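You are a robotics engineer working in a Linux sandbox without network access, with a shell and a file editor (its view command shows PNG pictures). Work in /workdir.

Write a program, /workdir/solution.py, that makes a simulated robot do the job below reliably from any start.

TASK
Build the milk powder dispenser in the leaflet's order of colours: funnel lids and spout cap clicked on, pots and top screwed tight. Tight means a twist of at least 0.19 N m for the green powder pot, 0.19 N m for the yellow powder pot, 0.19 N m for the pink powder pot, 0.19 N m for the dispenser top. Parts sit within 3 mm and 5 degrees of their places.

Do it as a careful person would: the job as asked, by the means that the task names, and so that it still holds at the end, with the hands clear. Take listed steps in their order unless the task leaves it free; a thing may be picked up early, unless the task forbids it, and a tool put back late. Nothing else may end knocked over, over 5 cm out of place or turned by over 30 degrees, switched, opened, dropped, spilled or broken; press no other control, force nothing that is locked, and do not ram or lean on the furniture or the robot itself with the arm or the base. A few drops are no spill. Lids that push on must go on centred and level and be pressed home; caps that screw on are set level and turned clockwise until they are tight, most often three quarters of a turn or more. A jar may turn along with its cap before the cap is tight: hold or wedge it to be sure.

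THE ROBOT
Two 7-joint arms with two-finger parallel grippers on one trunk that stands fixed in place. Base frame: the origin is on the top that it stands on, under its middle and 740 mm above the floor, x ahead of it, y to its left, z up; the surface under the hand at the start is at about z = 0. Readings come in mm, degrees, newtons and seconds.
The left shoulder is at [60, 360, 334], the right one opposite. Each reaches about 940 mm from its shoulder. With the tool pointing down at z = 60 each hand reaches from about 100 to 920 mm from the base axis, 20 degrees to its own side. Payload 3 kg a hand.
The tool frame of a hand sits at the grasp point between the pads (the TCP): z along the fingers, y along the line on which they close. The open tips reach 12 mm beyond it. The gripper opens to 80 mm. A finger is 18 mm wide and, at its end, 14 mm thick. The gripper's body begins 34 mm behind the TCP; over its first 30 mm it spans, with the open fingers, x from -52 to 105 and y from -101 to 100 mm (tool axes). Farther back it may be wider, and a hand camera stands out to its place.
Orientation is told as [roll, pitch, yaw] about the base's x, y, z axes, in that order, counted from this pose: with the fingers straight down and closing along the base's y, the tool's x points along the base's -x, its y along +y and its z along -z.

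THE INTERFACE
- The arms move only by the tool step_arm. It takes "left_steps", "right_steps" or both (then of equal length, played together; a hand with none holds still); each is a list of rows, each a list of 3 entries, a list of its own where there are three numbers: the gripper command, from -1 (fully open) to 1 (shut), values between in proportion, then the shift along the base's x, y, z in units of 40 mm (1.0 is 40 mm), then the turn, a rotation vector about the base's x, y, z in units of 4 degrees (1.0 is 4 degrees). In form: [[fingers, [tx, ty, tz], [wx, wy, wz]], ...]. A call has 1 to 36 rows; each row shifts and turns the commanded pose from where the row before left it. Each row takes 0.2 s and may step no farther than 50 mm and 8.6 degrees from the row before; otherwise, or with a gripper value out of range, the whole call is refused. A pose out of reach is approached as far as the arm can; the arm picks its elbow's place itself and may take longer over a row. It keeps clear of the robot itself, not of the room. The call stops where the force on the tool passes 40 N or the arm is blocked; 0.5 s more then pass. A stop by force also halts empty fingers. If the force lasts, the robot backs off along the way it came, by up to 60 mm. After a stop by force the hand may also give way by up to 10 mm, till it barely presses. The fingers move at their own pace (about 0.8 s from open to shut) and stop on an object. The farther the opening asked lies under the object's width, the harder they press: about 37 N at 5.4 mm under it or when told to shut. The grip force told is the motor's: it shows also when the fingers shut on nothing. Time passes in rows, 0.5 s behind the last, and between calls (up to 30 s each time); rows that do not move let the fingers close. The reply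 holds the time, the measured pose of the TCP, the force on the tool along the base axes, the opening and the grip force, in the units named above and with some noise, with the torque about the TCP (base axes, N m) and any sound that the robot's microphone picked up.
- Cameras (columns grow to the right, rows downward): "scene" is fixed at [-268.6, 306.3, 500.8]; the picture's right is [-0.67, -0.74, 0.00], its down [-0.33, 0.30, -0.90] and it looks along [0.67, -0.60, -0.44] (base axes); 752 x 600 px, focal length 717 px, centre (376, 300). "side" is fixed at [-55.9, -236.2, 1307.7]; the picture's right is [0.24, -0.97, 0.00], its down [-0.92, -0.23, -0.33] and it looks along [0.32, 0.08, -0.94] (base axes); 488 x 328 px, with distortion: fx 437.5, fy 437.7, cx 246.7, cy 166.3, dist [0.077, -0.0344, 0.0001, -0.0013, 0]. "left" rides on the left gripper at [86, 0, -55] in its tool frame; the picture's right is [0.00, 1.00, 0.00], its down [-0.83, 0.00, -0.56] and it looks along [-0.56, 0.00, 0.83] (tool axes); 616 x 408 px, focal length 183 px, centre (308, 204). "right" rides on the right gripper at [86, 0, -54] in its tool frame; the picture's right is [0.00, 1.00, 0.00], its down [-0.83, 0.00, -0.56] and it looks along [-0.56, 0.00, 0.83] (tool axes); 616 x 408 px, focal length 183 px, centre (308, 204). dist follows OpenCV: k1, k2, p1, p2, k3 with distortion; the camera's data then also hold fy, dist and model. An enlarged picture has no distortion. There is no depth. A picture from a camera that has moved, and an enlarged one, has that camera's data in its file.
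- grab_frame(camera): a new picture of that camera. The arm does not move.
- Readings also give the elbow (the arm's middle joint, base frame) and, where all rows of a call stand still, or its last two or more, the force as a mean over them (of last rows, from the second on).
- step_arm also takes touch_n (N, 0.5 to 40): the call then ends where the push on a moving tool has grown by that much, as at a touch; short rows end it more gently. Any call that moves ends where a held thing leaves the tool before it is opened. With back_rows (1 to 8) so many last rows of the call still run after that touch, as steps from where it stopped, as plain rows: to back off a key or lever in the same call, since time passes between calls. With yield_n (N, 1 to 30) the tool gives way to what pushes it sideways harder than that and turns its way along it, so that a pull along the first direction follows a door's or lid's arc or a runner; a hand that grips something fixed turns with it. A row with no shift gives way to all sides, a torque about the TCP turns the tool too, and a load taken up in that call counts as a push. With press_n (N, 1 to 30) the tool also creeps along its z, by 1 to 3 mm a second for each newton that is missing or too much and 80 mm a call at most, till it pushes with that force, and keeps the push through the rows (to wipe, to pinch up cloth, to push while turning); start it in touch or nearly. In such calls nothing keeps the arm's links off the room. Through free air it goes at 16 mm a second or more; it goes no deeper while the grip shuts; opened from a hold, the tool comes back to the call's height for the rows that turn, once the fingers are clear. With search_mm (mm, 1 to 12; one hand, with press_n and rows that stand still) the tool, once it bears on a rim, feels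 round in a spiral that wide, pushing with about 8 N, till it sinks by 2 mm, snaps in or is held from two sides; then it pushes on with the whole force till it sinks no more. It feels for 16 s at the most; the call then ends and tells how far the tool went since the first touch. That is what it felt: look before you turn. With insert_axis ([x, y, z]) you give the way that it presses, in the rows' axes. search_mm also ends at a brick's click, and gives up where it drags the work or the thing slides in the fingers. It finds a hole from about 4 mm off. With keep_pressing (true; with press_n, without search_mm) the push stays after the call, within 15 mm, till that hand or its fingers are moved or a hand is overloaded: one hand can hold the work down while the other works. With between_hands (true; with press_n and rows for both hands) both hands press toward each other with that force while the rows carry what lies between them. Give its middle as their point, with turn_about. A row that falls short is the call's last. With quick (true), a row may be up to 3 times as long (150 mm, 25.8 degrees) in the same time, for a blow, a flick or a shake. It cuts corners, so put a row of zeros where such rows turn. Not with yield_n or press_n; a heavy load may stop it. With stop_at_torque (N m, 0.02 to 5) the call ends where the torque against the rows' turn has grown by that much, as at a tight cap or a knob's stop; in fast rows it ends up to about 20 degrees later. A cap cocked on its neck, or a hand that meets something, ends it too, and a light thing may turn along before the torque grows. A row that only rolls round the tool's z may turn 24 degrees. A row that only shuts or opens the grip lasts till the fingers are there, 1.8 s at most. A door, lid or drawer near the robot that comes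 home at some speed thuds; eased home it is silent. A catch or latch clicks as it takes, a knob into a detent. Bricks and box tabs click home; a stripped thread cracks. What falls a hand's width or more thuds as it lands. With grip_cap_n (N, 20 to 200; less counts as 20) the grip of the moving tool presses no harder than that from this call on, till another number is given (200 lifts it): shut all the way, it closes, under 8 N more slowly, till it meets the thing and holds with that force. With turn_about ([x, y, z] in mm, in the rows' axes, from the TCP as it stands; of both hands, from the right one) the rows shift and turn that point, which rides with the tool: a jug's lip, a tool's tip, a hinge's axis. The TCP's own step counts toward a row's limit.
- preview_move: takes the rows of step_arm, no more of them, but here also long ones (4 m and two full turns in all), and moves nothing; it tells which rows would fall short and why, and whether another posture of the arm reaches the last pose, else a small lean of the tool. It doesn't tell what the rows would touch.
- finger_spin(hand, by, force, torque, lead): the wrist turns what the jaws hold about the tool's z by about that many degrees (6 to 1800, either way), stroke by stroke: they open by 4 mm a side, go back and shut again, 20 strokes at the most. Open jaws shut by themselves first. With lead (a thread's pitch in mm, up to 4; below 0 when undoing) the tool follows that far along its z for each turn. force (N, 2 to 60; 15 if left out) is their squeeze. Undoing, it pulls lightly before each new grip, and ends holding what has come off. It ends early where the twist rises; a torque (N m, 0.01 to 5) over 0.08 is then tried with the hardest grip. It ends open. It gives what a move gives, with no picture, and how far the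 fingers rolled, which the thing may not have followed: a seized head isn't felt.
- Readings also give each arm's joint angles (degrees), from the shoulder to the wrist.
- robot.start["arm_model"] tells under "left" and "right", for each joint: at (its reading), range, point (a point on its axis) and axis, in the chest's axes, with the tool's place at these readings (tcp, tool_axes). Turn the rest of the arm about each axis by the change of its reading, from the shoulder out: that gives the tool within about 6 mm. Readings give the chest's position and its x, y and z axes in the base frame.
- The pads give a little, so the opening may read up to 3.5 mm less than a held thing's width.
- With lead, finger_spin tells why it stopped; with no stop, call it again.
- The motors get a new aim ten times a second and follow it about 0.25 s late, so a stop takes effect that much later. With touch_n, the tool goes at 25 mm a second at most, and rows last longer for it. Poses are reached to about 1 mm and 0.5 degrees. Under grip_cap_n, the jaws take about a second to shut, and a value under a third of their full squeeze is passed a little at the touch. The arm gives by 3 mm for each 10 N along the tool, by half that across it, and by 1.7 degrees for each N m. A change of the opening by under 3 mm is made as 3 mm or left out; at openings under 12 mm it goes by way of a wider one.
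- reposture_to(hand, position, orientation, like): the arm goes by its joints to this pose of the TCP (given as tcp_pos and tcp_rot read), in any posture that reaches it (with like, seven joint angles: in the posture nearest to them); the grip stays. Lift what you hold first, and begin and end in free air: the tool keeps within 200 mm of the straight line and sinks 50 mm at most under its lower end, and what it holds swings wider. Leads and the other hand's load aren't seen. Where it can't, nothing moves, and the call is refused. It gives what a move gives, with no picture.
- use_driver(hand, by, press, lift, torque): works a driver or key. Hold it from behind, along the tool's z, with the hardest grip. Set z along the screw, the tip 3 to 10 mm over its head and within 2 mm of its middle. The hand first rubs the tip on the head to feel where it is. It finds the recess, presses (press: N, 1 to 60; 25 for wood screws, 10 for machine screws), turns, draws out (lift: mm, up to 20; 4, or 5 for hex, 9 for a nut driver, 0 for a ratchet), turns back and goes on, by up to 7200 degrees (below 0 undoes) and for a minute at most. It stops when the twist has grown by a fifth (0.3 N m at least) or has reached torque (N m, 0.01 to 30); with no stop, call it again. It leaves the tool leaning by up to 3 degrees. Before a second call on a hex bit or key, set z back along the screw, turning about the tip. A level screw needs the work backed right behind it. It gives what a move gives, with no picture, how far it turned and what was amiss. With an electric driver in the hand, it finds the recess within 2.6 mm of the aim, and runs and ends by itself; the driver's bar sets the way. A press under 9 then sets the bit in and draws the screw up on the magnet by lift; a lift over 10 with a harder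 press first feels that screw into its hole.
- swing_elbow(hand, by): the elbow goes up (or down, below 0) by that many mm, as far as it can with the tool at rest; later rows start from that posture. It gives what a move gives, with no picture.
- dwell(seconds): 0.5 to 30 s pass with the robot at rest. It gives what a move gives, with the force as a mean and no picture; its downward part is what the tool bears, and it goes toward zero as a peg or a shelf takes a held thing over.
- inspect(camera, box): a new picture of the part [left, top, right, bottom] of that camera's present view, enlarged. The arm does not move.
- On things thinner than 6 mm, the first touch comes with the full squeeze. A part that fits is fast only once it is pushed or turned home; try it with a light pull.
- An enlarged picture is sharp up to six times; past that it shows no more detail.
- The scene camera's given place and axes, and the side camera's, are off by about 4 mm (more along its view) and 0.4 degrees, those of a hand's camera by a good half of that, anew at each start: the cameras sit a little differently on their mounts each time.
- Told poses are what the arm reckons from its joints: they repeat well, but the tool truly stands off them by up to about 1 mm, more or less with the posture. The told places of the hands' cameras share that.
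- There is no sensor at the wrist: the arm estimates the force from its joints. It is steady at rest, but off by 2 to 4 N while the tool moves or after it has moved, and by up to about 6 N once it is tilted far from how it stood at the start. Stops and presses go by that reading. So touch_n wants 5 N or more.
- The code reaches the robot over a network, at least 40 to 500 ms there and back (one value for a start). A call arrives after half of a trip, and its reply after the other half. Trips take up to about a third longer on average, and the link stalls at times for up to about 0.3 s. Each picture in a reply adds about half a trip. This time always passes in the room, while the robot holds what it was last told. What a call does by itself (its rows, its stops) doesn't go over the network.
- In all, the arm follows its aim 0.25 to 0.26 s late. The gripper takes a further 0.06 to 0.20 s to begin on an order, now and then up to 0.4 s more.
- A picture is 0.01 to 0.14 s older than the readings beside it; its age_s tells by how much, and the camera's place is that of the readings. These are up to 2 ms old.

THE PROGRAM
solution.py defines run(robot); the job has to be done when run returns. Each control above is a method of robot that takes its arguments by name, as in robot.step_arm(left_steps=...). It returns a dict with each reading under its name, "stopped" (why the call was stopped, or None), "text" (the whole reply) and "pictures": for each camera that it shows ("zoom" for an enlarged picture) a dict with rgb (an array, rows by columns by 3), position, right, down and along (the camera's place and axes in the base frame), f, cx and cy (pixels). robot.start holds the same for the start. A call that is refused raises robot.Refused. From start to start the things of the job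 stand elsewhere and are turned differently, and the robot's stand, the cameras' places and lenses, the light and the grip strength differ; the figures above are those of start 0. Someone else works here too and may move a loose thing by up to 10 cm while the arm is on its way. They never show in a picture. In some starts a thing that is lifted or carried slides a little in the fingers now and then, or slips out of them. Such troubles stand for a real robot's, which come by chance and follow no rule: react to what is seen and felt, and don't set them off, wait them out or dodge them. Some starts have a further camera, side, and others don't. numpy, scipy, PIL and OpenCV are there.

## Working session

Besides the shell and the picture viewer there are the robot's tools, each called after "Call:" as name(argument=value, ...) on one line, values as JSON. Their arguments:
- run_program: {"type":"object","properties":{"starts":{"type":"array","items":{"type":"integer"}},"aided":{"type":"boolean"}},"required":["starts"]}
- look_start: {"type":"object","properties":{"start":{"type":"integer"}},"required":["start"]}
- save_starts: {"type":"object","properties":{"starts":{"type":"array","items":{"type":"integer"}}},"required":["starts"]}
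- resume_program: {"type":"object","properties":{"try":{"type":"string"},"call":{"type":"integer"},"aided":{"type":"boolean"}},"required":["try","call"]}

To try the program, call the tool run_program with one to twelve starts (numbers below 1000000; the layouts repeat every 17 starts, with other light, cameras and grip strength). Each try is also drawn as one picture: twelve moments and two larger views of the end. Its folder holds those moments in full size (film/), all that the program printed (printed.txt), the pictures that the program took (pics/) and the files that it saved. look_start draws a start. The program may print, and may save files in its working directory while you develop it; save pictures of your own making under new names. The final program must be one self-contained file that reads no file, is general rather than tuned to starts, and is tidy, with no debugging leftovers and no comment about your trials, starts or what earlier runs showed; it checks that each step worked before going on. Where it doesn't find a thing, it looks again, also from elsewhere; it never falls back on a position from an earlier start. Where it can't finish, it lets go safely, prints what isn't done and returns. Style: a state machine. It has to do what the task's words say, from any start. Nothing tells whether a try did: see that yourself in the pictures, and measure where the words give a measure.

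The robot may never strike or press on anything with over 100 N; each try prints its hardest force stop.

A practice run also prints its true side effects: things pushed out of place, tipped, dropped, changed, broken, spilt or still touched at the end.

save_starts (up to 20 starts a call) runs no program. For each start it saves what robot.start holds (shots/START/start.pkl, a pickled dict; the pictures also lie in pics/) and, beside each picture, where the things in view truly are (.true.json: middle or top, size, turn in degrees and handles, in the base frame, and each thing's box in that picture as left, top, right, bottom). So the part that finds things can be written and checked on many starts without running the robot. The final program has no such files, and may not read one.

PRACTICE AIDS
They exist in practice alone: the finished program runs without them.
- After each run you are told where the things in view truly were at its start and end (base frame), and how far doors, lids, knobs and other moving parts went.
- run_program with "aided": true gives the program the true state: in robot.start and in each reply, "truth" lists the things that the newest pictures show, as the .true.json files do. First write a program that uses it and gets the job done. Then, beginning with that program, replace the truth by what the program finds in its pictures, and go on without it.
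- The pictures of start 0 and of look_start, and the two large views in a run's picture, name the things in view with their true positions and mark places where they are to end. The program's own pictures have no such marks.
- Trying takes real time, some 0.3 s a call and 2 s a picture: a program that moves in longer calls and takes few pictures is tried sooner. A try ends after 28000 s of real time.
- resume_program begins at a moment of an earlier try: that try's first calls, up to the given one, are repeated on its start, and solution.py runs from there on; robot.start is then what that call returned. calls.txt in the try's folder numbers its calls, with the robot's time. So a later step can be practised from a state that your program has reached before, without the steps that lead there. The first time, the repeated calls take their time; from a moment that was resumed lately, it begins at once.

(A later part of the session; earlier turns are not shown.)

```bash
cd /workdir; cat src/20_room.py src/30_rig.py
```

```text
# ---------------------------------------------------------------------- room

LEAFLET_HALF_WIDTH = 210.0
LEAFLET_FOOT, LEAFLET_TOP = np.array([-90.0, 4.0]), np.array([60.0, 263.0])
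LEAFLET_BACK = 98.0
WALL_BEARINGS = np.array([76.0, 90.0, 104.0, 166.0, 180.0, 194.0])


@dataclass
class Leaflet:
    """The leaning card; its axes run to its right, toward the wall behind it, and up."""
    middle: np.ndarray
    yaw: float

    def local(self, points):
        return (points - at(self.middle, 0)) @ rot_z(self.yaw)

    def face(self, across, down):
        """Points of the printed face, by fractions of its width and height from the top left."""
        across, down = np.broadcast_arrays(np.asarray(across, float), np.asarray(down, float))
        side = LEAFLET_TOP + down[..., None] * (LEAFLET_FOOT - LEAFLET_TOP)
        local = np.concatenate([((2 * across - 1) * LEAFLET_HALF_WIDTH)[..., None], side], -1)
        return local @ rot_z(self.yaw).T + at(self.middle, 0)

    def distance(self, points):
        u, n, z = np.moveaxis(self.local(points), -1, 0)
        run, rise = unit(LEAFLET_TOP - LEAFLET_FOOT)
        front = (LEAFLET_FOOT[0] - n) * rise + (z - LEAFLET_FOOT[1]) * run
        section = np.maximum(np.maximum(front, z - LEAFLET_TOP[1] - 3), n - LEAFLET_BACK)
        beside = np.abs(u) - LEAFLET_HALF_WIDTH
        return np.hypot(np.maximum(section, 0), np.maximum(beside, 0)) + np.minimum(np.maximum(section, beside), 0)

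    def walls(self, discs):
        """Planes, as normal and offset, short of the walls behind the card and to its left.

        The card may stand askew, so each wall is taken in three turns, just beyond the card and these free discs."""
        feet = np.array([[-LEAFLET_HALF_WIDTH, LEAFLET_BACK, 0], [LEAFLET_HALF_WIDTH, LEAFLET_BACK, 0]])
        discs = np.vstack([discs, feet @ rot_z(self.yaw).T + at(self.middle, 20.0)])
        normals = rot_z(self.yaw + WALL_BEARINGS)[:, :2, 0]
        return np.c_[normals, (discs[:, :2] @ normals.T + discs[:, 2:]).max(0)]


def gap_to_posts(body, posts):
    """Least gap between each set of balls and upright cylinders, given as rows of x, y, radius, top."""
    x, y, radius, top = posts.T
    beside = np.hypot(body[..., 0:1] - x, body[..., 1:2] - y) - radius
    above = body[..., 2:3] - top
    outside = np.hypot(np.maximum(beside, 0), np.maximum(above, 0)) + np.minimum(np.maximum(beside, above), 0)
    return (outside - body[..., 3:]).min((-1, -2), initial=1e3)


@dataclass
class Scene:
    """What one arm has to keep clear of. Gaps are counted beyond a safety margin."""
    arm: Arm
    posts: np.ndarray
    stands: np.ndarray
    leaflet: Leaflet
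    walls: np.ndarray
    other: np.ndarray
    opening: float = None
    load: np.ndarray = None
    floor: float = None

    def _room_gap(self, body, margin):
        card = self.leaflet.distance(body[..., :3]) - margin
        walls = (self.walls[:, 2] - body[..., :2] @ self.walls[:, :2].T).min(-1)
        return (np.minimum(card, walls) - body[..., 3]).min(-1)

    def hand_gap(self, pos, axes):
        """Without a floor, the fingers and their load may go down to the table and close to the card."""
        body = self.arm.hand_balls(pos, axes, self.opening, self.load)
        lowest = body[..., 2] - body[..., 3]
        above = lowest[..., :len(PALM)].min(-1) - 6 if self.floor is None else lowest.min(-1) - self.floor
        bare = body[..., :len(PALM) + 2 * len(FINGER), :]
        room = self._room_gap(body, 10 if self.floor else np.where(np.arange(body.shape[-2]) < len(PALM), 10, 1))
        return np.min([gap_to_posts(body, self.posts) - 4, gap_to_posts(bare, self.stands) - 3, room, above,
                       gap_between(body, MAST) - 8, gap_between(body, self.other) - 8], 0)

    def gap(self, joints):
        joints = np.asarray(joints, float)
        if joints.ndim > 2 or len(joints) > 200:
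            flat = joints.reshape(-1, 7)
            return np.concatenate([self.gap(flat[i:i + 200]) for i in range(0, len(flat), 200)]).reshape(joints.shape[:-1])
        (foot, upper, fore, wrist), tool = self.arm.link_balls(joints)
        hand = self.arm.hand_balls(*tool, self.opening, self.load)
        links = np.concatenate([upper, fore, wrist], -2)
        trunk = np.concatenate([foot, upper], -2)
        return np.min([self.hand_gap(*tool), gap_to_posts(links, np.vstack([self.posts, self.stands])) - 12, self._room_gap(links, 18),
                       (links[..., 2] - links[..., 3]).min(-1) - (self.floor or 0) - 15,
                       gap_between(links, MAST) - 12, gap_between(links, self.other) - 20,
                       gap_between(np.concatenate([wrist, hand], -2), trunk) - 8,
                       gap_between(hand, fore) - 5], 0)

    def path_gap(self, paths):
        """Least gap along predicted straight moves; negative where a joint would run out."""
        return np.minimum(self.gap(paths).min(-1), 10 * (self.arm.slack(paths).min(-1) - 2))


class Route:
    """Joins two postures by free straight lines in joint space, with two trees grown toward each other."""
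    SPREAD = np.array([60.0, 45, 50, 45, 60, 45, 70])

    def __init__(self, scene, start, goal):
        self.scene, self.ends = scene, np.array([start, goal])
        self.end_gaps = scene.gap(self.ends)
        self.random = np.random.default_rng()
        self.wish = 0.0

    def find(self):
        """The postures after the start, or None."""
        for self.wish, rounds in ((16.0, 150), (0.0, 900)):
            trees = [[(self.ends[0], None)], [(self.ends[1], None)]]
            for turn in range(rounds):
                grown, met = trees[turn % 2], trees[1 - turn % 2]
                if turn:
                    self._grow(grown, self._sample(grown))
                if self._grow(met, grown[-1][0]):
                    path = self._branch(trees[0][-1])[::-1] + self._branch(trees[1][-1])[1:]
                    return self._shortened(path)[1:]
        return None

    def _spare(self, joints):
        """The gap beyond what is asked for; near a tight end, less is asked."""
        away = np.abs(joints[:, None] - self.ends) @ JOINT_LEVER
        return self.scene.gap(joints) - np.minimum((self.end_gaps - 2 + 0.02 * away).min(-1), self.wish)

    def _advance(self, a, b):
        """The farthest free posture on the line from a to b, and whether that is b."""
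        line = np.linspace(a, b, int(np.abs(b - a) @ JOINT_LEVER / 20) + 2)
        for first in range(0, len(line), 24):
            blocked = np.flatnonzero(self._spare(line[first:first + 24]) < 0)
            if len(blocked):
                return line[max(first + blocked[0] - 3, 0)], False
        return b, True

    def _sample(self, tree):
        """The freest of a few postures, near the tree or near the direct line."""
        if self.random.uniform() < 0.5:
            centre = tree[self.random.integers(len(tree))][0]
        else:
            centre = self.ends[0] + self.random.uniform() * (self.ends[1] - self.ends[0])
        aims = centre + self.random.uniform(0.15, 1.0) * self.SPREAD * self.random.normal(size=(8, 7))
        aims = np.clip(aims, self.scene.arm.low + 4, self.scene.arm.high - 4)
        return aims[np.argmax(np.minimum(self.scene.gap(aims), 60))]

    def _grow(self, tree, aim):
        near = tree[int(np.argmin(np.abs(np.array([node[0] for node in tree]) - aim) @ JOINT_LEVER))]
        end, arrived = self._advance(near[0], aim)
        if arrived or np.any(end != near[0]):
            tree.append((end, near))
        return arrived

    @staticmethod
    def _branch(node):
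        chain = []
        while node:
            chain.append(node[0])
            node = node[1]
        return chain

    def _shortened(self, path):
        if len(path) == 2:
            return path
        for _ in range(2):
            path = [*(p for a, b in zip(path, path[1:]) for p in np.linspace(a, b, 4)[:-1]), path[-1]][::-1]
            short, i = [path[0]], 0
            while i < len(path) - 1:
                i = next(j for j in range(len(path) - 1, i, -1) if j == i + 1 or self._advance(path[i], path[j])[1])
                short.append(path[i])
            path = short
        return path

# -------------------------------------------------------------------- moving

class Rig:
    """The robot's controls, with the readings of both arms kept up to date."""

    def __init__(self, robot):
        self.robot = robot
        self.arms = [Arm(name, robot.start) for name in ("right", "left")]
        self.sounds = []

    def other(self, arm):
        return self.arms[arm is self.arms[0]]

    def call(self, control, **arguments):
        try:
            reply = getattr(self.robot, control)(**arguments)
        except self.robot.Refused as refusal:
            raise Refusal(f"{control} was refused: {refusal}") from refusal
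        if "left_tcp_pos" in reply:
            for arm in self.arms:
                arm.read(reply)
        self.sounds += [line for line in reply["text"].split("\n") if line.startswith("heard")]
        return reply

    def heard(self, *words):
        return any(word in sound for sound in self.sounds for word in words)

    def step(self, arm, shift=(0, 0, 0), turn=(0, 0, 0), pace=20.0, spin=8.0, rows=1, may_stop=False, **options):
        """Shifts and turns the tool evenly. Tells whether the move was stopped early."""
        count = int(np.ceil(max(norm(shift) / pace, norm(turn) / spin, rows)))
        row = [float(1 - arm.opening / 40), (np.array(shift) / count / 40).tolist(), (np.array(turn) / count / 4).tolist()]
        for done in range(0, count, 36):
            reply = self.call("step_arm", **{f"{arm.name}_steps": [row] * min(36, count - done)}, **options)
            if reply["stopped"] and not may_stop:
                raise Trouble(f"the {arm.name} hand was stopped: {reply['stopped']}")
            if "out of reach" in reply["text"]:
                raise Trouble(f"the {arm.name} hand fell short")
            if reply["stopped"]:
                return True
        return False

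    def move(self, arm, pos, axes=None, **options):
        """Straight move to a pose."""
        turn = np.zeros(3) if axes is None else vec_of(axes @ arm.axes.T)
        return self.step(arm, pos - arm.pos, turn, **options)

    def settle(self, arm, pos, axes, within=0.5):
        """Straight move, repeated until the measured pose agrees."""
        for _ in range(3):
            if norm(pos - arm.pos) <= within and norm(vec_of(axes @ arm.axes.T)) <= within:
                break
            self.move(arm, pos, axes, pace=12.0)

    def grip(self, arm, opening, **options):
        arm.opening = opening
        self.step(arm, **options)

    def travel(self, scene, goal):
        """Goes along a free route to a posture. Tells whether there was one that the robot accepts."""
        arm = scene.arm
        for _ in range(2):
            route = Route(scene, arm.joints, goal).find()
            if route is None:
                return False
            for end in route:
                if len(arm.load):
                    self.glide(scene, end)
                if not self.reposture(arm, arm.joints, end):
                    break
            else:
                return True
        return False

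    def glide(self, scene, end):
        """Carries a load slowly toward a posture, in straight moves, as far as those are free and lead there."""
        arm = scene.arm
        needed = min(scene.gap([arm.joints, end]).min() - 2, 8)
        for aim in np.linspace(arm.joints, end, int(np.abs(end - arm.joints).max() / 90) + 2)[1:]:
            pos, axes = arm.tool(aim)
            path = arm.follow(arm.joints, pos - arm.pos, vec_of(axes @ arm.axes.T))
            onward = np.linspace(path[-1], aim, 5)
            if (scene.path_gap(np.vstack([path, onward])) < needed or np.abs(path[-1] - aim).max() > 40
                    or arm.agility(path).min() < 15):
                return
            self.move(arm, pos, axes, pace=24.0)

    def reposture(self, arm, start, end):
        """One line in joint space, in pieces that keep the tool's track straight and a load slow. False if refused."""
        span = np.abs(end - start)
        if span.max() < 0.5:
            return True
        track = arm.tool(np.linspace(start, end, 9))[0]
        if norm(track - np.linspace(track[0], track[-1], 9)).max() < 40 and span[:6].max() < (22 if len(arm.load) else 70):
            pos, axes = arm.tool(end)
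            try:
                reply = self.call("reposture_to", hand=arm.name, position=pos.tolist(),
                                  orientation=angles_of(axes @ TOOL_DOWN).tolist(), like=end.tolist())
            except Refusal:
                if span[:6].max() < 6:
                    return False
            else:
                if reply["stopped"] or norm(arm.pos - pos) > 8:
                    raise Trouble(f"the {arm.name} arm did not arrive: {reply['stopped']}")
                return True
        middle = (start + end) / 2
        return self.reposture(arm, start, middle) and self.reposture(arm, middle, end)
```

```bash
cd /workdir; cat src/40_plan.py
```

```text
# ------------------------------------------------------------------ planning

HOVER = 60.0
TRAVEL_FLOOR = 54.0
LOOKOUT_HEIGHT = 480.0
PEEK = np.array([-52.0, 0.0, 38.0])
STROKE = 185.0
TWIST_ROOM = 36.0
STANDOFF = 65.0
HOLD_BELOW = 11.0
SHOULDER_ROOM, PART_ROOM, ELBOW_ROOM = 175.0, 125.0, 150.0
YAWS = np.arange(-180.0, 180.0, 15.0)
LEANS = (15.0, -15.0, 30.0, -30.0, -45.0, -60.0)
RIGHTS_ITSELF = 32.0


@dataclass
class Way:
    """A way to do something with one arm; its path begins where the arm has to travel to."""
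    score: float
    arm: Arm
    axes: np.ndarray
    path: np.ndarray


def nearest_lean(lean):
    """The lean that a hand can take near the table."""
    return np.clip(lean, min(LEANS), max(LEANS))


def back_off(axes):
    """Along the fingers, until they are higher than any loose part."""
    return HOVER * axes[..., 2] / axes[..., 2:, 2]


def peek_shift(axes):
    """From where a held part lands to where the hand's camera sees the stack past it."""
    return PEEK[0] * unit(axes[..., 0] * [1, 1, 0]) + PEEK[2] * UP


class Planner:
    """Picks arms, postures and places that keep clear of everything known."""

    def __init__(self, rig, table):
        self.rig, self.table = rig, table

    def scene(self, arm, without=(), other=None, **options):
        """By default the other arm counts as it stands."""
        other = self.rig.other(arm).all_balls() if other is None else other
        stands = np.array([[*each.shoulder[:2], STAND_RADIUS, STAND_HEIGHT] for each in self.rig.arms])
        return Scene(arm, self.table.posts(without), stands, self.table.leaflet, self.walls(), other, **options)

    def walls(self):
        known = [p.xy for p in self.table.parts if p.xy is not None] + self.table.vacated
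        discs = [[*arm.shoulder[:2], SHOULDER_ROOM] for arm in self.rig.arms] + [[*xy, PART_ROOM] for xy in known]
        return self.table.leaflet.walls(discs)

    def scene_alone(self, arm, without=(), **options):
        """The other arm is taken to make way, so only its foot and shoulder count."""
        other = self.rig.other(arm)
        foot = np.vstack([placed(FOOT[0][1], *other.frames(other.joints)[0]), [*other.shoulder, 95.0]])
        return self.scene(arm, without, foot, **options)

    @staticmethod
    def _comfort(arm, paths):
        """Prefers room at the joints' ends, no singular posture, the elbow up, and little motion, most of all with a load."""
        first = paths[:, 0]
        elbow = arm.frames(first)[4][0][:, 2]
        return (0.4 * np.minimum(arm.slack(paths).min(-1), 15) - 0.8 * np.maximum(40 - arm.agility(paths).min(-1), 0)
                - 0.03 * np.maximum(560 - elbow, 0) - 0.03 * np.abs(first[:, 2])
                - (0.006 if len(arm.load) else 0.003) * (np.abs(first - arm.joints) @ JOINT_LEVER))

    def _ways(self, scene, poses, approach, step=8.0, keep=240):
        """Free ways into the given tool poses, best first. approach(joints, axes) gives the paths to check."""
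        arm = scene.arm
        poses = [(pos, axes) for pos, axes in poses if scene.hand_gap(pos, axes) > 0]
        found = [(axes, joints) for pos, axes in poses for joints in arm.postures(pos, axes, step)]
        if not found:
            return []
        axes, joints = (np.array(column) for column in zip(*found))
        gap = scene.gap(joints)
        rank = np.where(gap > 0, np.minimum(gap, 18) + self._comfort(arm, joints[:, None]), -np.inf)
        best = [i for i in np.argsort(-rank)[:keep] if gap[i] > 0]
        if not best:
            return []
        paths = approach(joints[best], axes[best])
        gap = scene.path_gap(paths)
        score = np.minimum(gap, 18) + self._comfort(arm, paths)
        return [Way(score[k], arm, axes[best[k]], paths[k]) for k in np.argsort(-score) if gap[k] > 0]

    def _descents(self, scene, poses):
        return self._ways(scene, poses, lambda joints, axes: scene.arm.follow(joints, back_off(axes))[:, ::-1])

    def grasps(self, arm, part, xy=None, lean=0.0, without=()):
        """Ways to take a part from above, with all of its pile, or to set it down at xy."""
        level, up = part.kind.grip_level(lean), tool_axes(0.0, lean)[2]
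        load = Grip(part, -level * up, up).balls() if lean else NO_LOAD
        scene = self.scene_alone(arm, [*self.table.pile(part), *without], opening=part.kind.opening, load=load)
        pos = at(part.xy if xy is None else xy, part.foot + level)
        return self._descents(scene, [(pos, tool_axes(yaw, lean)) for yaw in YAWS])

    def pickups(self, arm, part, without=()):
        """Ways to take a tipped part, best across its axis and so that the hand can lean it upright.

        Any other way only serves to bring it into the open."""
        heading, ways = np.degrees(np.arctan2(part.up[1], part.up[0])), []
        scene = self.scene_alone(arm, [part, *without])
        rolls = (0.0, 20.0, -20.0) if part.kind.screws and not part.inverted else (0.0,)
        for lean, roll in product((0.0, *LEANS), rolls):
            for axes in rot_vec(roll * part.up) @ tool_axes(heading + YAWS, lean):
                upright, along = Grip(part, np.zeros(3), part.up @ axes).lean, abs(part.up @ axes[:, 1])
                askew = abs(lean if part.inverted else upright - nearest_lean(upright))
                cost = 0.2 * askew if askew < RIGHTS_ITSELF and not part.by_ends(axes) else 50
                cost += 0.4 * abs(roll) + 60 * along * np.sqrt(max(1 - along ** 2, 0))
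                if along < 0.3 or (along > 0.95 and not roll):
                    found = self._descents(replace(scene, opening=part.gripped_like(axes).opening), [(part.grip_point(axes), axes)])
                    ways += [replace(way, score=way.score - cost) for way in found[:8]]
        return ways

    def any_grasps(self, part, without=()):
        """Lists of ways to take a standing part, one for each arm and lean that will do; the best first."""
        options = (self.grasps(arm, part, lean=lean, without=without) for lean in (0.0, *LEANS) for arm in self.rig.arms)
        return sorted(filter(None, options), key=lambda ways: 0.2 * abs(lean_of(ways[0].axes)) - ways[0].score)

    def obstacles(self, part):
        """The stack and the things near a part, nearest first, if a hand could take the part without them."""
        near = [p for p in self.table.parts if p is not part and not p.tipped
                and (p in self.table.stack or norm(p.xy - part.xy) < ELBOW_ROOM)]
        if any(self.pickups(arm, part, near) for arm in self.rig.arms) if part.tipped else self.any_grasps(part, near):
            return sorted((p for p in near if p is self.table.pile(p)[-1]), key=lambda p: norm(p.xy - part.xy))
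        return []

    def uprightings(self, arm):
        """Ways to bring a tipped part down to the table, as nearly upright as the hand can lean."""
        grip = self.table.grip
        axes, half = tool_axes(0.0, nearest_lean(grip.lean)), grip.part.kind.height / 2
        level = max(grip.part.kind.depth(axes @ grip.up) - axes[2] @ (grip.foot + half * grip.up), 30.0)
        for xy in self.nearest_spots(arm):
            ways = self._descents(self.scene_alone(arm, opening=80.0), [(at(xy, level), rot_z(yaw) @ axes) for yaw in YAWS])
            if ways and ways[0].score > -4:
                return ways
        return []

    def takings(self, giver, joints):
        """Ways for the other hand to take the top of what the giver holds out in this posture."""
        taker, grip = self.rig.other(giver), self.table.grip
        pos, axes = giver.tool(joints)
        up = axes @ grip.up
        facing = np.c_[np.cross(up, axes[:, 1]), axes[:, 1], -up]
        poses = [(pos + axes @ grip.foot + grip.part.kind.grip_height * up, facing @ rot_z(roll)) for roll in (60, 90, 120, -60, -90, -120)]
        scene = self.scene(taker, other=giver.all_balls(joints)[:-len(giver.load)], opening=grip.part.kind.opening, floor=TRAVEL_FLOOR)
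        return self._ways(scene, poses, lambda joints, axes: taker.follow(joints, -STANDOFF * axes[..., 2])[:, ::-1], keep=40)

    def handovers(self, giver):
        """Ways to hold an upside-down part out to the other hand, as low as there is room for both."""
        scene = self.scene_alone(giver, floor=TRAVEL_FLOOR)
        turns = [tool_axes(giver.mirror[1] * yaw, 90.0) @ rot_z(roll) for yaw in (45, 70, 95) for roll in range(0, 360, 45)]
        for level, x, y in product((200.0, 290.0, 380.0), (400.0, 300.0), (0.0, -130.0, 130.0)):
            ways = self._ways(scene, [(np.array([x, y, level]), axes) for axes in turns],
                              lambda joints, axes: giver.follow(joints, -STANDOFF * axes[..., 2]), keep=60)
            ways = [way for way in ways[:40:4] if way.score > 5 and any(each.score > 0 for each in self.takings(giver, way.path[0]))]
            if ways:
                return ways
        return []

    def fittings(self, arm, part, xy, foot):
        """Ways to bring a part onto the stack and, if it screws, through one stroke."""
        def approach(joints, axes):
            above = arm.follow(joints, PEEK[2] * UP)
            aside = arm.follow(above[:, -1], peek_shift(axes) * [1, 1, 0])
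            turned = arm.follow(joints, turn=-STROKE * UP)[:, ::3] if part.kind.screws else joints[:, None]
            return np.concatenate([aside[:, ::-2], above[:, ::-2], turned], 1)

        scene = self.scene_alone(arm, [part, *self.table.stack], opening=part.kind.opening, load=NO_LOAD)
        pos = at(xy, foot + part.kind.grip_height)
        return self._ways(scene, [(pos, tool_axes(yaw)) for yaw in YAWS[::2]], approach, step=10.0, keep=120)

    def holds(self, turner, joints, part):
        """Ways for the other hand to take the lid under a part from the side, the least lift of the stack first.

        Each comes with the turner's roll before it grips and with that lift. The holder waits clear of the
        turner and above the loose parts until the stack is lifted."""
        def approach(joints, axes):
            back = holder.follow(joints, -STANDOFF * axes[..., 2])
            wait = holder.follow(back[:, -1], rise * UP - farther * axes[..., 2])
            return np.concatenate([back[:, :-1:2], wait[:, :-1:2], wait[:, -1:]], 1)[:, ::-1]

        holder, level = self.rig.other(turner), part.foot - HOLD_BELOW
        own = self.scene_alone(turner, self.table.stack, opening=part.kind.opening)
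        for lift in np.arange(max(0.0, 122 - level), max(231 - level, 45), 22.0):
            found = []
            rise = max(0.0, 172 - level - lift)
            poses = [(at(part.xy, level + lift), tool_axes(yaw, 90.0)) for yaw in YAWS]
            for roll in (0.0, 45.0, 90.0, 135.0, 180.0):
                rolled = turner.follow(joints, turn=roll * UP)
                lifted = turner.follow(rolled[-1], lift * UP)
                twisted = turner.follow(lifted[-1], turn=-TWIST_ROOM * UP)
                if own.path_gap(np.concatenate([rolled, lifted, twisted])) <= 0:
                    continue
                other = np.concatenate(turner.all_balls(twisted[[0, -1]], part.kind.grip_width))
                scene = self.scene(holder, self.table.stack, other, opening=80.0)
                before = self.scene(holder, (), np.concatenate(turner.all_balls(lifted[::3])), opening=80.0)
                for farther in (0.0, 40.0, 80.0):
                    ways = self._ways(scene, poses, approach, keep=40)
                    clear = [way for way in ways[:12] if before.gap(way.path[:1])[0] > 2]
                    if clear or not ways:
                        found += [(roll, lift, way) for way in clear[:2]]
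                        break
            yield from sorted(found, key=lambda option: -option[2].score)

    def lookouts(self, arm, xy, yaw):
        return self._ways(self.scene_alone(arm), [(at(xy, LOOKOUT_HEIGHT), tool_axes(yaw))],
                          lambda joints, axes: joints[:, None], step=4.0)

    def rolls(self, arm, part):
        """Ways to hover over a part with room for half a turn of the hand."""
        poses = [(at(part.xy, POT.grip_height + HOVER), tool_axes(yaw)) for yaw in YAWS[::2]]
        return self._ways(self.scene_alone(arm), poses, lambda joints, axes: arm.follow(joints, turn=-180 * UP)[:, ::2])

    def ways_out(self, arm, needed):
        """Postures, the hand high and pointing down, that keep this arm out of the space that the other one needs."""
        options = np.array([[swing, tilt, 0, slope - tilt, 0, 180 - slope, -45] for swing in range(-120, 121, 10)
                            for tilt in (-35, -20, -5, 10) for slope in (65, 80, 95)], float)
        gap = self.scene(arm, floor=TRAVEL_FLOOR).gap(options)
        options, gap = options[gap > 0], gap[gap > 0]
        away = np.array([gap_between(body, needed) for body in arm.all_balls(options)])
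        score = np.minimum(away, 170) + 2 * np.minimum(gap, 25) - 0.02 * (np.abs(options - arm.joints) @ JOINT_LEVER)
        return options[np.argsort(-score)[:9:4]]

    def free_spots(self, part, room):
        """Places between the robot and the things that were found, so on the table, with room around them."""
        pile = self.table.pile(part)
        known = [p.xy for p in self.table.parts if p.xy is not None] + [arm.shoulder[:2] for arm in self.rig.arms]
        known += list(self.table.leaflet.face([0, 1], 1)[:, :2]) + self.table.vacated
        hull = cv2.convexHull(np.array(known, np.float32))
        grid = np.stack(np.meshgrid(np.arange(120.0, 700, 20), np.arange(-500.0, 400, 20)), -1).reshape(-1, 2)
        grid = np.vstack([part.xy, grid[[cv2.pointPolygonTest(hull, tuple(xy), True) > 10 for xy in grid]]])
        posts = self.table.posts(pile)
        free = (norm(grid[:, None] - posts[:, :2]) - posts[:, 2]).min(-1, initial=1e3) - pile[0].kind.radius
        points = np.c_[grid, np.full(len(grid), 100.0)]
        fixed = np.minimum(self.table.leaflet.distance(points), norm(grid) - 80)
        return grid[(free >= room) & (fixed >= 135)]

    def _reach_margin(self, spots):
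        """How well places lie in the reach of both arms."""
        reach = np.array([norm(spots - arm.shoulder[:2]) for arm in self.rig.arms])
        return np.minimum(reach.min(0) - 300, 760 - reach.max(0))

    def cramp(self, turner, part, spots):
        """What it costs that the other arm has to fold up, to hold a stack at these spots while this one turns."""
        return 0.15 * part.kind.screws * np.maximum(570 - norm(spots - self.rig.other(turner).shoulder[:2]), 0)

    def better_spot(self, arm, part, lean, takers, wanted):
        """Where this leaning hand can set a part down, clear of the wanted one, for a taker to lift it straight."""
        spots = self.free_spots(part, 22.0)
        spots = spots[norm(spots - self.table.stack[0].xy) > 125]
        if part is not wanted:
            spots = spots[norm(spots - wanted.xy) > ELBOW_ROOM + 10]
        rank = np.minimum(self._reach_margin(spots), 60) - 0.1 * norm(spots - part.xy)
        for xy in spots[np.argsort(-rank)][:60:3]:
            straight = [way for taker in takers for way in self.grasps(taker, part, xy)[:1]]
            if any(way.score > 4 for way in straight) and self.grasps(arm, part, xy, lean):
                return xy
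        return None

    def nearest_spots(self, arm):
        """Free places for what the arm holds, the roomy ones first."""
        for room in (42.0, 26.0):
            spots = self.free_spots(self.table.held, room)[1:]
            yield from spots[np.argsort(norm(spots - arm.pos[:2]))][:200:5]

    def spare_spot(self, arm):
        """The nearest place where the arm can set down what it holds."""
        grip = self.table.grip
        for xy in self.nearest_spots(arm):
            if self.grasps(arm, grip.part, xy, nearest_lean(grip.lean)):
                return xy
        raise Trouble(f"there is no place to set the {grip.part.name} down")

    def _passage(self, spots, part, height, without):
        """How well a part can still be fetched if a stack of that height stands at these spots."""
        for lean in (0.0, *LEANS):
            options = [self.grasps(arm, part, lean=lean, without=without) for arm in self.rig.arms]
            marks = []
            for way in (way for ways in options for way in ways[::len(ways) // 40 + 1]):
                body = way.arm.all_balls(way.path[-1])
                body = body[body[:, 2] - body[:, 3] < height + 10]
                gap = (norm(spots[:, None] - body[:, :2]) - body[:, 3]).min(-1) - POT.radius - 8
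                marks.append(np.clip(gap, -30, 30) - max(0.0, 10 - way.score) - self.cramp(way.arm, part, spots))
            if marks:
                return np.max(marks, 0)
        return np.full(len(spots), 30.0)

    def site(self, steps, shunned):
        """Where the stack shall stand: in easy reach of both arms, and in the way of no part that is fetched later."""
        base = steps[0]
        spots = self.free_spots(base, 14.0)
        for xy in shunned:
            spots = spots[norm(spots - xy) > 70]
        spots = spots[self._reach_margin(spots) > 0]
        if not len(spots):
            raise Trouble("there is no free place to build on")
        marks = [self._passage(spots, part, 25.0 + 27 * i + 18 * (i > 1), steps[:i])
                 for i, part in enumerate(steps) if part not in self.table.stack]
        marks = np.array(marks + [np.full(len(spots), 30.0)])
        ease = np.minimum(self._reach_margin(spots), 60)
        stays = norm(spots - base.xy) < 1
        return spots[np.argmax(marks.min(0) + 0.1 * marks.sum(0) + 0.2 * ease + 6 * len(self.table.stack) * stays)]
```

```bash
cd /workdir; cat src/45_view.py src/50_eyes.py
```

```text
# ------------------------------------------------------------------ pictures

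OPPONENT = np.array([[0.33, 0.707, 0.408], [0.33, -0.707, 0.408], [0.33, 0.0, -0.816]], np.float32)
RING = rot_z(np.arange(0.0, 360.0, 5.0))[:, :, 0]


class View:
    """A picture as log brightness and two colour axes, with its camera and the balls that may block its sight."""

    def __init__(self, picture, eye, blockers):
        self.eye = eye
        self.axes = np.array([picture[key] for key in ("right", "down", "along")], float).T
        self.focal, self.centre = float(picture["f"]), np.array([picture["cx"], picture["cy"]]) - 0.5
        self.image = np.log(np.asarray(picture["rgb"], np.float32) + 10) @ OPPONENT
        self.blockers = blockers[norm(blockers[:, :3] - self.eye) > blockers[:, 3] + 8]

    def pixels(self, points):
        local = (points - self.eye) @ self.axes
        return self.centre + self.focal * local[..., :2] / np.maximum(local[..., 2:], 1e-3)

    def scale(self, point):
        """Pixels to a millimetre."""
        return self.focal / max((point - self.eye) @ self.axes[:, 2], 1.0)

    def frames(self, points):
        pixels = self.pixels(points)
        return np.all((pixels > 2) & (pixels < np.array(self.image.shape[1::-1]) - 3), -1)

    def sees(self, points, margin=0.0):
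        """Whether points lie in the picture with no part of the robot before them."""
        length = norm(points - self.eye)[..., None]
        offset = self.blockers[:, :3] - self.eye
        along = (points - self.eye) @ offset.T / length
        nearest = np.clip(along, 0, length)
        square = (offset * offset).sum(-1) - 2 * nearest * along + nearest ** 2
        return self.frames(points) & np.all(square > (self.blockers[:, 3] + margin) ** 2, -1)

    def open_pixels(self):
        """A picture that is one where nothing of the robot is in the way."""
        rows, columns = self.image.shape[:2]
        pixels = np.stack(np.meshgrid(np.arange(4, columns, 8), np.arange(4, rows, 8)), -1)
        rays = np.dstack([(pixels - self.centre) / self.focal, np.ones(pixels.shape[:2])]) @ self.axes.T
        return cv2.resize(self.sees(self.eye + 2000 * rays).astype(np.float32), (columns, rows))

    def sample(self, image, points):
        pixels = self.pixels(points).astype(np.float32).reshape(-1, 2)
        rows = np.resize(pixels, (len(pixels) // 512 + 1, 512, 2))
        values = cv2.remap(image, rows, None, cv2.INTER_LINEAR, borderMode=cv2.BORDER_REPLICATE)
        return values.reshape(-1, *image.shape[2:])[:len(pixels)].reshape(points.shape[:-1] + image.shape[2:])

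    def slopes(self, blur):
        """Both derivatives of the picture; a step of one gives a peak of one."""
        soft = cv2.GaussianBlur(self.image, (0, 0), blur)
        return [cv2.Sobel(soft, cv2.CV_32F, *order, scale=0.31 * np.hypot(blur, 1)) for order in ((1, 0), (0, 1))]


def outline(pieces, eye):
    """Points on the edges that round pieces on one axis show to an eye, and the edges' directions there.

    Pieces are pairs of a profile and the height of its foot; all is in their own frame."""
    points, tangents, on_rim = [], [], []
    heading = np.degrees(np.arctan2(eye[1], eye[0]))
    for profile, foot in pieces:
        radius, height, sharp = (np.array(profile) + [0, foot, 0]).T
        normals = unit(np.c_[np.diff(height), -np.diff(radius)])
        for k in range(1, len(profile) - 1):
            ring = RING[::1 if radius[k] > 15 else 2]
            place = radius[k] * ring + height[k] * UP
            before, after = (((n[0] * ring + n[1] * UP) * (eye - place)).sum(-1) > 0 for n in normals[k - 1:k + 1])
            shown = (before != after) | (before & after & bool(sharp[k]))
            points += list(place[shown])
            tangents += list(np.cross(UP, ring[shown]))
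            on_rim += list((before != after)[shown])
            (nr, nz), length = normals[k], np.hypot(radius[k + 1] - radius[k], height[k + 1] - height[k])
            cosine = (nr * radius[k] + nz * (height[k] - eye[2])) / max(nr * norm(eye[:2]), 1e-6)
            for side in (-1, 1) if abs(cosine) < 1 and length > 3 else ():
                out = rot_z(heading + side * np.degrees(np.arccos(cosine)))[:, 0]
                a, b = (radius[i] * out + height[i] * UP for i in (k, k + 1))
                line = np.linspace(a, b, int(length * norm(np.cross(unit(b - a), unit(eye - a))) / 2.5) + 3)[1:-1]
                points += list(line)
                tangents += [unit(b - a)] * len(line)
                on_rim += [True] * len(line)
    points = np.array(points)
    sight = points[:, None] + unit(eye - points)[:, None] * np.arange(1.0, 130.0)[:, None]
    free = np.ones(len(points), bool)
    for profile, foot in pieces:
        radius, height, _ = np.array(profile).T
        inside = norm(sight[..., :2]) < np.interp(sight[..., 2] - foot, height, radius, 0, 0) - 0.15
        free &= ~inside.any(-1)
    return points[free], np.array(tangents)[free], np.array(on_rim)[free]


@dataclass
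class Fit:
    foot: np.ndarray
    up: np.ndarray
    quality: float


def fit_outline(view, pieces, foot, axes, reach, trust=0.0, pitch=1.3):
    """Moves round pieces until their outline lies on the picture's edges.

    They start with their foot there and upright in the given axes; reach tells how far they may shift along those
    axes and tip about the second and the first, in mm and degrees; trust how much staying put is worth."""
    reach = np.array(reach, float)
    free = np.flatnonzero(reach)
    pivot = pieces[-1][1] + pieces[-1][0][-1][1] / 2
    scale = view.scale(foot + pivot * axes[:, 2])

    def pose(values):
        full = np.zeros(np.shape(values)[:-1] + (5,))
        full[..., free] = values
        turned = axes @ rot_y(full[..., 3]) @ rot_x(full[..., 4])
        return foot + full[..., :3] @ axes.T + pivot * (axes[:, 2] - turned[..., 2]), turned

    def scorer(values, blur):
        origin, turned = pose(values)
        points, tangents, on_rim = outline(pieces, (view.eye - origin) @ turned)
        seen = view.sees(origin + points @ turned.T)
        points, tangents, weights = points[seen], tangents[seen], np.where(on_rim[seen], 1.0, 0.5)
        run = unit(view.pixels(origin + (points + 0.1 * tangents) @ turned.T) - view.pixels(origin + points @ turned.T))
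        slopes = view.slopes(max(blur * scale, 0.7))

        def score(values):
            origin, turned = pose(values)
            placed_points = origin[..., None, :] + points @ np.swapaxes(turned, -1, -2)
            du, dv = (view.sample(slope, placed_points) for slope in slopes)
            across, along = norm(du * run[:, 1:] - dv * run[:, :1]), norm(du * run[:, :1] + dv * run[:, 1:])
            strength = np.maximum(across - along, 0)
            doubt = trust * np.log1p(((4 * values / reach[free]) ** 2).sum(-1))
            return strength / (strength + 0.12) @ weights / max(weights.sum(), 25.0) - doubt
        return score

    pitch = max(pitch, 0.8 / scale)
    steps = np.array([pitch, pitch, 1.5 * pitch, 3 * pitch, 3 * pitch])[free]
    ranges = [np.linspace(-r, r, 2 * int(np.ceil(r / s)) + 1) for r, s in zip(reach[free], steps)]
    grid = np.stack(np.meshgrid(*ranges), -1).reshape(-1, len(free))
    score = scorer(np.zeros(len(free)), 0.6 * pitch)
    values = grid[np.argmax(np.concatenate([score(grid[i:i + 500]) for i in range(0, len(grid), 500)]))]
    for blur in (0.6, 0.3):
        score = scorer(values, blur)
        simplex = values + np.vstack([0 * steps, np.diag(steps * blur)])
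        result = minimize(lambda v: -score(v), values, method="Nelder-Mead",
                          options={"initial_simplex": simplex, "xatol": 0.03, "fatol": 1e-4})
        values = result.x
    origin, turned = pose(values)
    return Fit(origin, turned[:, 2], -result.fun)


# ------------------------------------------------------------------- finding

GOOD_FIT, SURE_FIT = 0.33, 0.48
REACH = 900.0
IN_HAND_ERROR = np.array([2.2, 2.0, 3.5, 10.0])
IN_HAND_NOISE = np.array([0.7, 9.0, 1.0, 2.0])


def colour_match(contrast, colour):
    """From 0 to 1: how well a contrast against a grey ground is that of this colour."""
    chroma = contrast[..., 1] + 1j * contrast[..., 2]
    if colour == "white":
        return np.clip(contrast[..., 0] / 0.3, 0, 1) * np.clip(2 - np.abs(chroma) / 0.1, 0, 1)
    chroma = chroma * np.exp(-1j * np.radians(HUES[colour]))
    return np.clip((chroma.real - 2 * np.abs(chroma.imag)) / 0.18, 0, 1)


def likeness(view, part, spots):
    """From 0 to 1: how much of the part's colour shows where it would be if it stood at these spots."""
    kind = part.kind
    middles = np.c_[spots, np.full(len(spots), part.foot + kind.height / 2)][:, None]
    ground = np.median(view.sample(view.image, middles + (kind.radius + 8 + 0.4 * kind.height) * RING[::5]), 1)
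    body = view.sample(view.image, middles + kind.radius * np.vstack([0.8 * RING[::9], 0.55 * RING[4::18]]))
    return colour_match(body - ground[:, None], part.colour).mean(-1)


def fit_fallen(view, part, xy, reach):
    """The best fit among the ways in which a part can lie; its foot is the point of the table under the middle.

    A part with a closed top shows its upright outline also when upside down, so that one has to win clearly."""
    kind = part.kind

    def lying(axes, xy, reach, pitch=1.3):
        half = axes[:, 2] * kind.height / 2
        fit = fit_outline(view, [(kind.profile, 0.0)], at(xy, kind.depth(axes[:, 2])) - half, axes, reach, pitch=pitch)
        return replace(fit, foot=at(fit.foot + fit.up * kind.height / 2, 0))

    upright, inverted = (lying(axes, xy, (reach, reach, 0, 0)) for axes in (np.eye(3), rot_x(180.0)))
    if kind is LID:
        leaning = lying(rot_x(180.0), inverted.foot, (6, 6, 0, 30, 30), 2.0)
        others = [leaning] * int(leaning.up[2] > -0.98)
    else:
        others = [lying(rot_z(heading) @ rot_x(90.0), xy, (reach, 0, reach, 15), 2.0) for heading in range(0, 360, 30)]
    handicap = 0.09 * (kind in (CAP, TOP))
    return max(upright, inverted, *others, key=lambda fit: fit.quality + handicap * (fit is inverted))


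def find_leaflet(views):
    """The pose of the card whose edges show best, with a mark from 0 to 1."""
    def border(margin):
        along, down = np.linspace(0.04, 0.96, 8), np.linspace(0.1, 0.95, 5)
        across = np.r_[along, along[::2], 0 * down + margin / 420, 0 * down + 1 - margin / 420]
        down = np.r_[0 * along + 1 - margin / 300, 0 * along[::2] + margin / 300, down, down]
        return Leaflet(np.zeros(2), 0.0).face(across, down)

    def marks(poses, margin):
        inner, outer = (border(m) @ np.swapaxes(rot_z(poses[:, 2]), 1, 2) + poses[:, None] * [1, 1, 0] for m in (margin, -margin))
        total, count = 0.0, 0.0
        for view, (light, clear) in zip(views, images):
            shown = view.sample(clear, inner) * view.sample(clear, outer)
            step = np.tanh((view.sample(light, inner) - view.sample(light, outer)) / 0.2)
            total, count = total + (shown * step).sum(-1), count + shown.sum(-1)
        return total / (0.5 * count + 8 * len(views))

    images = [(cv2.GaussianBlur(view.image[..., 0], (0, 0), 0.8), view.open_pixels()) for view in views]
    poses = np.stack(np.meshgrid(np.arange(150.0, REACH, 16), np.arange(-600.0, 600, 16), np.arange(-170.0, -9, 4)), -1).reshape(-1, 3)
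    behind = (unit(poses[:, :2]) * rot_z(poses[:, 2])[:, :2, 1]).sum(-1)
    poses = poses[(behind > 0.3) & (norm(poses[:, :2]) > 300) & (norm(poses[:, :2]) < REACH)]
    coarse = np.concatenate([marks(poses[i:i + 5000], 14.0) for i in range(0, len(poses), 5000)])
    nudges = np.stack(np.meshgrid(*[np.linspace(-1, 1, 7)] * 3), -1).reshape(-1, 3) * [12, 12, 3]
    poses = poses[np.argsort(-coarse)[:30]]
    for size, margin in ((1.0, 6.0), (0.35, 4.0)):
        poses = (poses[:, None] + size * nudges).reshape(-1, 3)
        fine = marks(poses, margin)
        poses = poses[np.argsort(-fine)[:10]]
    return Leaflet(poses[0, :2], poses[0, 2]), fine.max()


def read_order(view, leaflet):
    """The order of colours in the leaflet's first eight cells, or None where it is not clear."""
    shares = np.zeros((4, len(HUES)))
    for cell in range(8):
        across, down = np.meshgrid(cell % 4 + np.linspace(0.1, 0.9, 24), cell // 4 + np.linspace(0.05, 0.7, 20))
        points = leaflet.face(across / 4, 0.12 + 0.29 * down).reshape(-1, 3)
        seen, colours = view.sees(points), view.sample(view.image, points)
        if seen.mean() > 0.7:
            contrast = colours[seen] - np.median(colours[seen], 0)
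            shares[cell // 2] += [colour_match(contrast, colour).mean() for colour in HUES]
    order = shares.argmax(1)
    ranked = np.sort(shares, 1)
    if len(set(order)) < 4 or np.any(ranked[:, -1] < 1.5 * ranked[:, -2] + 0.01):
        return None
    return [list(HUES)[i] for i in order]


class Eyes:
    """Finds and measures things with the hands' cameras."""

    def __init__(self, rig, table):
        self.rig, self.table = rig, table
        self.lens, self.mount = {}, {}
        for arm in rig.arms:
            picture = rig.robot.start["pictures"][arm.name]
            self.mount[arm] = (np.array(picture["position"]) - arm.pos) @ arm.axes
            self.lens[arm] = View(picture, self.mount[arm], NO_LOAD)
            self.lens[arm].axes = arm.axes.T @ self.lens[arm].axes
        self.bias = np.zeros(4)

    def view(self, arm, point=None, size=50.0, loaded=True):
        """A new picture; with a point, enlarged so as to show that far around it."""
        if point is None:
            picture = self.rig.call("grab_frame", camera=arm.name)["pictures"][arm.name]
        else:
            lens, local = self.lens[arm], (point - arm.pos) @ arm.axes
            whole = np.array(lens.image.shape[1::-1]) / 2
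            stretch = norm(local - lens.eye) * lens.scale(local) / lens.focal
            half = whole * np.clip(size * lens.scale(local) * stretch / whole[1], 1 / 6, 1)
            middle = np.clip(lens.pixels(local), half, 2 * whole - half)
            picture = self.rig.call("inspect", camera=arm.name, box=[*map(float, np.r_[middle - half, middle + half])])["pictures"]["zoom"]
        own = arm.all_balls()
        own = own if loaded else own[:len(own) - len(arm.load)]
        blockers = np.vstack([MAST, own, self.rig.other(arm).all_balls()])
        return View(picture, arm.pos + arm.axes @ self.mount[arm], blockers)

    def _fit(self, view, part, xy, reach, depth=0.0):
        pieces = [(p.kind.profile, p.foot) for p in self.table.pile(part)][-3:]
        fit = fit_outline(view, pieces, at(xy, 0), np.eye(3), (reach, reach, depth, 0))
        fit.quality *= min(1.0, 1.5 * likeness(view, part, fit.foot[None, :2])[0])
        return fit

    def _identify(self, arm, xy, rivals):
        """Which of the rivals is near xy, with its fit; None if none is. An upright lid is told by its dark spout."""
        view = self.view(arm, at(xy, rivals[0].foot + rivals[0].kind.height / 2), 70.0)
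        best, found = SURE_FIT, None
        for part in rivals:
            fit = fit_fallen(view, part, xy, 22.0) if part.fallen else self._fit(view, part, xy, 22.0)
            mouth = fit.foot + (part.top - 1) * UP
            inner, outer = (np.median(view.sample(view.image, mouth + radius * RING[::9])[:, 0]) for radius in (4, 17))
            self.note("candidate", part, xy, fit.quality, inner - outer, fit.up[2])  # dev
            if fit.quality > best and (part.foot > 0 or fit.up[2] < 0.5 or (inner < outer - 0.4) == (part.kind is LID)):
                best, found = fit.quality, (part, fit)
        return found

    def _in_sight(self, view, part, spots):
        """Whether the part would show at these spots, in line with no other thing."""
        middles = np.c_[spots, np.full(len(spots), part.foot + part.kind.height / 2)]
        sight = middles[:, None] + np.linspace(0, 0.9, 30)[:, None] * (view.eye - middles)[:, None]
        shown = view.sees(middles[:, None] + part.kind.radius * RING[::9]).all(-1)
        shown &= self.table.leaflet.distance(sight).min(-1) > 12
        for other in self.table.parts:
            if other.xy is not None and other is not self.table.held and other not in self.table.pile(part):
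                miss = norm(np.cross(unit(middles - view.eye), other.middle - view.eye))
                shown &= miss > np.hypot(other.kind.radius, other.kind.height / 2) + 6
        return shown

    def _candidates(self, view, part):
        """Places that show the part's colour and that no known part accounts for, best first."""
        spots = np.stack(np.meshgrid(np.arange(-300.0, REACH, 6), np.arange(-REACH, REACH, 6)), -1).reshape(-1, 2)
        spots = spots[(norm(spots) < REACH) & view.frames(np.c_[spots, np.full(len(spots), part.foot)])]
        if part.xy is not None:
            spots = spots[(norm(spots - part.xy) < 130) & (norm(spots - part.xy) > 30)]
        marks = likeness(view, part, spots) if len(spots) else np.zeros(0)
        spots = spots[np.argsort(-marks)[:min((marks > (0.35 if part.fallen else 0.6)).sum(), 1500)]]
        while len(spots := spots[self._in_sight(view, part, spots)]):
            near = norm(spots - spots[0]) < 1.6 * part.kind.radius
            yield spots[near][:12].mean(0)
            spots = spots[~near]

    def read_leaflet(self):
        """Finds the leaflet and gives its order of colours, or None."""
        views = [self.view(arm) for arm in self.rig.arms]
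        leaflet, mark = find_leaflet(views)
        self.note("leaflet", leaflet, mark)  # dev
        if mark < 0.45:
            return None
        middle = leaflet.face(0.5, 0.45)
        for arm in sorted(self.rig.arms, key=lambda arm: norm(arm.pos - middle)):
            order = read_order(self.view(arm, middle, 220.0), leaflet)
            if order:
                self.table.leaflet = leaflet
                return order
        return None

    def scan(self, arm):
        """Checks the known places in one wide picture, and takes a close look at colours that show elsewhere."""
        table, view = self.table, self.view(arm)
        parts = [p for p in table.stack if p.kind is not CAP][-1:] + table.loose()
        parts, unsure = [p for p in parts if p.xy is None or not p.fallen], []
        for part in parts:
            if part.xy is None or not self._in_sight(view, part, part.xy[None])[0]:
                unsure.append(part)
            elif likeness(view, part, part.xy + 5 * RING[::18, :2]).max() < 0.35:
                table.place(part, None)
                unsure.append(part)
            elif norm(part.middle - view.eye) < 280 and part.foot == 0:
                fit = self._fit(view, part, part.xy, 12.0)
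                if fit.quality > SURE_FIT:
                    table.place(part, fit.foot)
        for part in unsure:
            for xy in islice(self._candidates(view, part), 3):
                found = self._identify(arm, xy, [part] + [p for p in unsure if p.colour == part.colour and p is not part])
                if found:
                    seen, fit = found
                    table.place(seen, fit.foot)
                    seen.up = fit.up
                    if seen is part:
                        break

    def measure(self, arm, part, depth=4.0):
        """Where the foot of the part's pile is seen, from near by; None if it is not there."""
        fit = self._fit(self.view(arm, part.middle, part.kind.radius + 24), part, part.xy, 6.0 + depth, depth)
        self.note("measure", part, fit.foot, fit.quality)  # dev
        return fit.foot if fit.quality > GOOD_FIT else None

    def locate(self, arm, part):
        """Notes the part's exact place. Its apparent size and the table's known level both tell its distance."""
        if part.fallen:
            fit = fit_fallen(self.view(arm, part.middle, part.kind.radius + 34), part, part.xy, 14.0)
            self.note("lies", part, fit.up, fit.quality, self.err(part, fit.foot), self.T.get(part.name, {}).get("tilt"))  # dev
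            part.xy, part.up = fit.foot[:2], fit.up
            if part.tipped or fit.quality < GOOD_FIT:
                return fit.quality > GOOD_FIT
            part.fallen = False
        foot = self.measure(arm, part)
        if foot is None:
            return False
        sight = at(foot, part.middle[2]) - arm.pos - arm.axes @ self.mount[arm]
        self.table.place(part, foot - 0.5 * sight * foot[2] / sight[2])
        return True

    def calibrate(self, arm, sightings):
        """Corrects the camera's place from one part's foot as seen with the hand in different turns."""
        rows = np.vstack([np.c_[np.eye(3)[:, :2], -axes] for _, axes in sightings])
        feet = np.concatenate([foot for foot, _ in sightings])
        solution = np.linalg.lstsq(rows, feet, rcond=None)[0]
        self.note("calibrate", arm.name, solution, rows @ solution - feet)  # dev
        if np.abs(rows @ solution - feet).max() > 1.5 or norm(solution[2:]) > 12:
            return False
        self.mount[arm] = self.mount[arm] + solution[2:]
        return True

    def in_hand(self, arm, fresh=False):
        """Notes how the held part sits now. As much as a fresh grip seems to be off by may be the camera's error."""
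        grip = self.table.grip
        kind = grip.part.kind
        foot, up = arm.pos + arm.axes @ grip.foot, arm.axes @ grip.up
        axes = np.c_[np.cross(arm.axes[:, 1], up), arm.axes[:, 1], up]
        view = self.view(arm, foot + up * kind.height / 2, kind.radius + 22, loaded=False)
        fit = fit_outline(view, [(kind.profile, 0.0)], foot, axes, (7, 1.3, 9, 12), trust=0.02)
        shift = (fit.foot - foot + (fit.up - up) * kind.height / 2) @ axes
        change = np.r_[shift, np.degrees(np.arcsin(fit.up @ axes[:, 0]))]
        self.note("in_hand", grip.part, change, fit.quality, fresh)  # dev
        if fit.quality < GOOD_FIT:
            return False
        if fresh:
            self.bias = np.clip(change, -IN_HAND_ERROR, IN_HAND_ERROR)
        change = change - np.clip(change, np.minimum(self.bias, 0), np.maximum(self.bias, 0))
        if np.any(np.abs(change) > IN_HAND_NOISE):
            tipped = axes @ rot_y(change[3] if abs(change[3]) > IN_HAND_NOISE[3] else 0.0)[:, 2]
            foot = foot + axes @ (change[:3] * [1, 0, 1]) + (up - tipped) * kind.height / 2
            grip.foot, grip.up = (foot - arm.pos) @ arm.axes, tipped @ arm.axes
            arm.load = grip.balls()
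        return True
```

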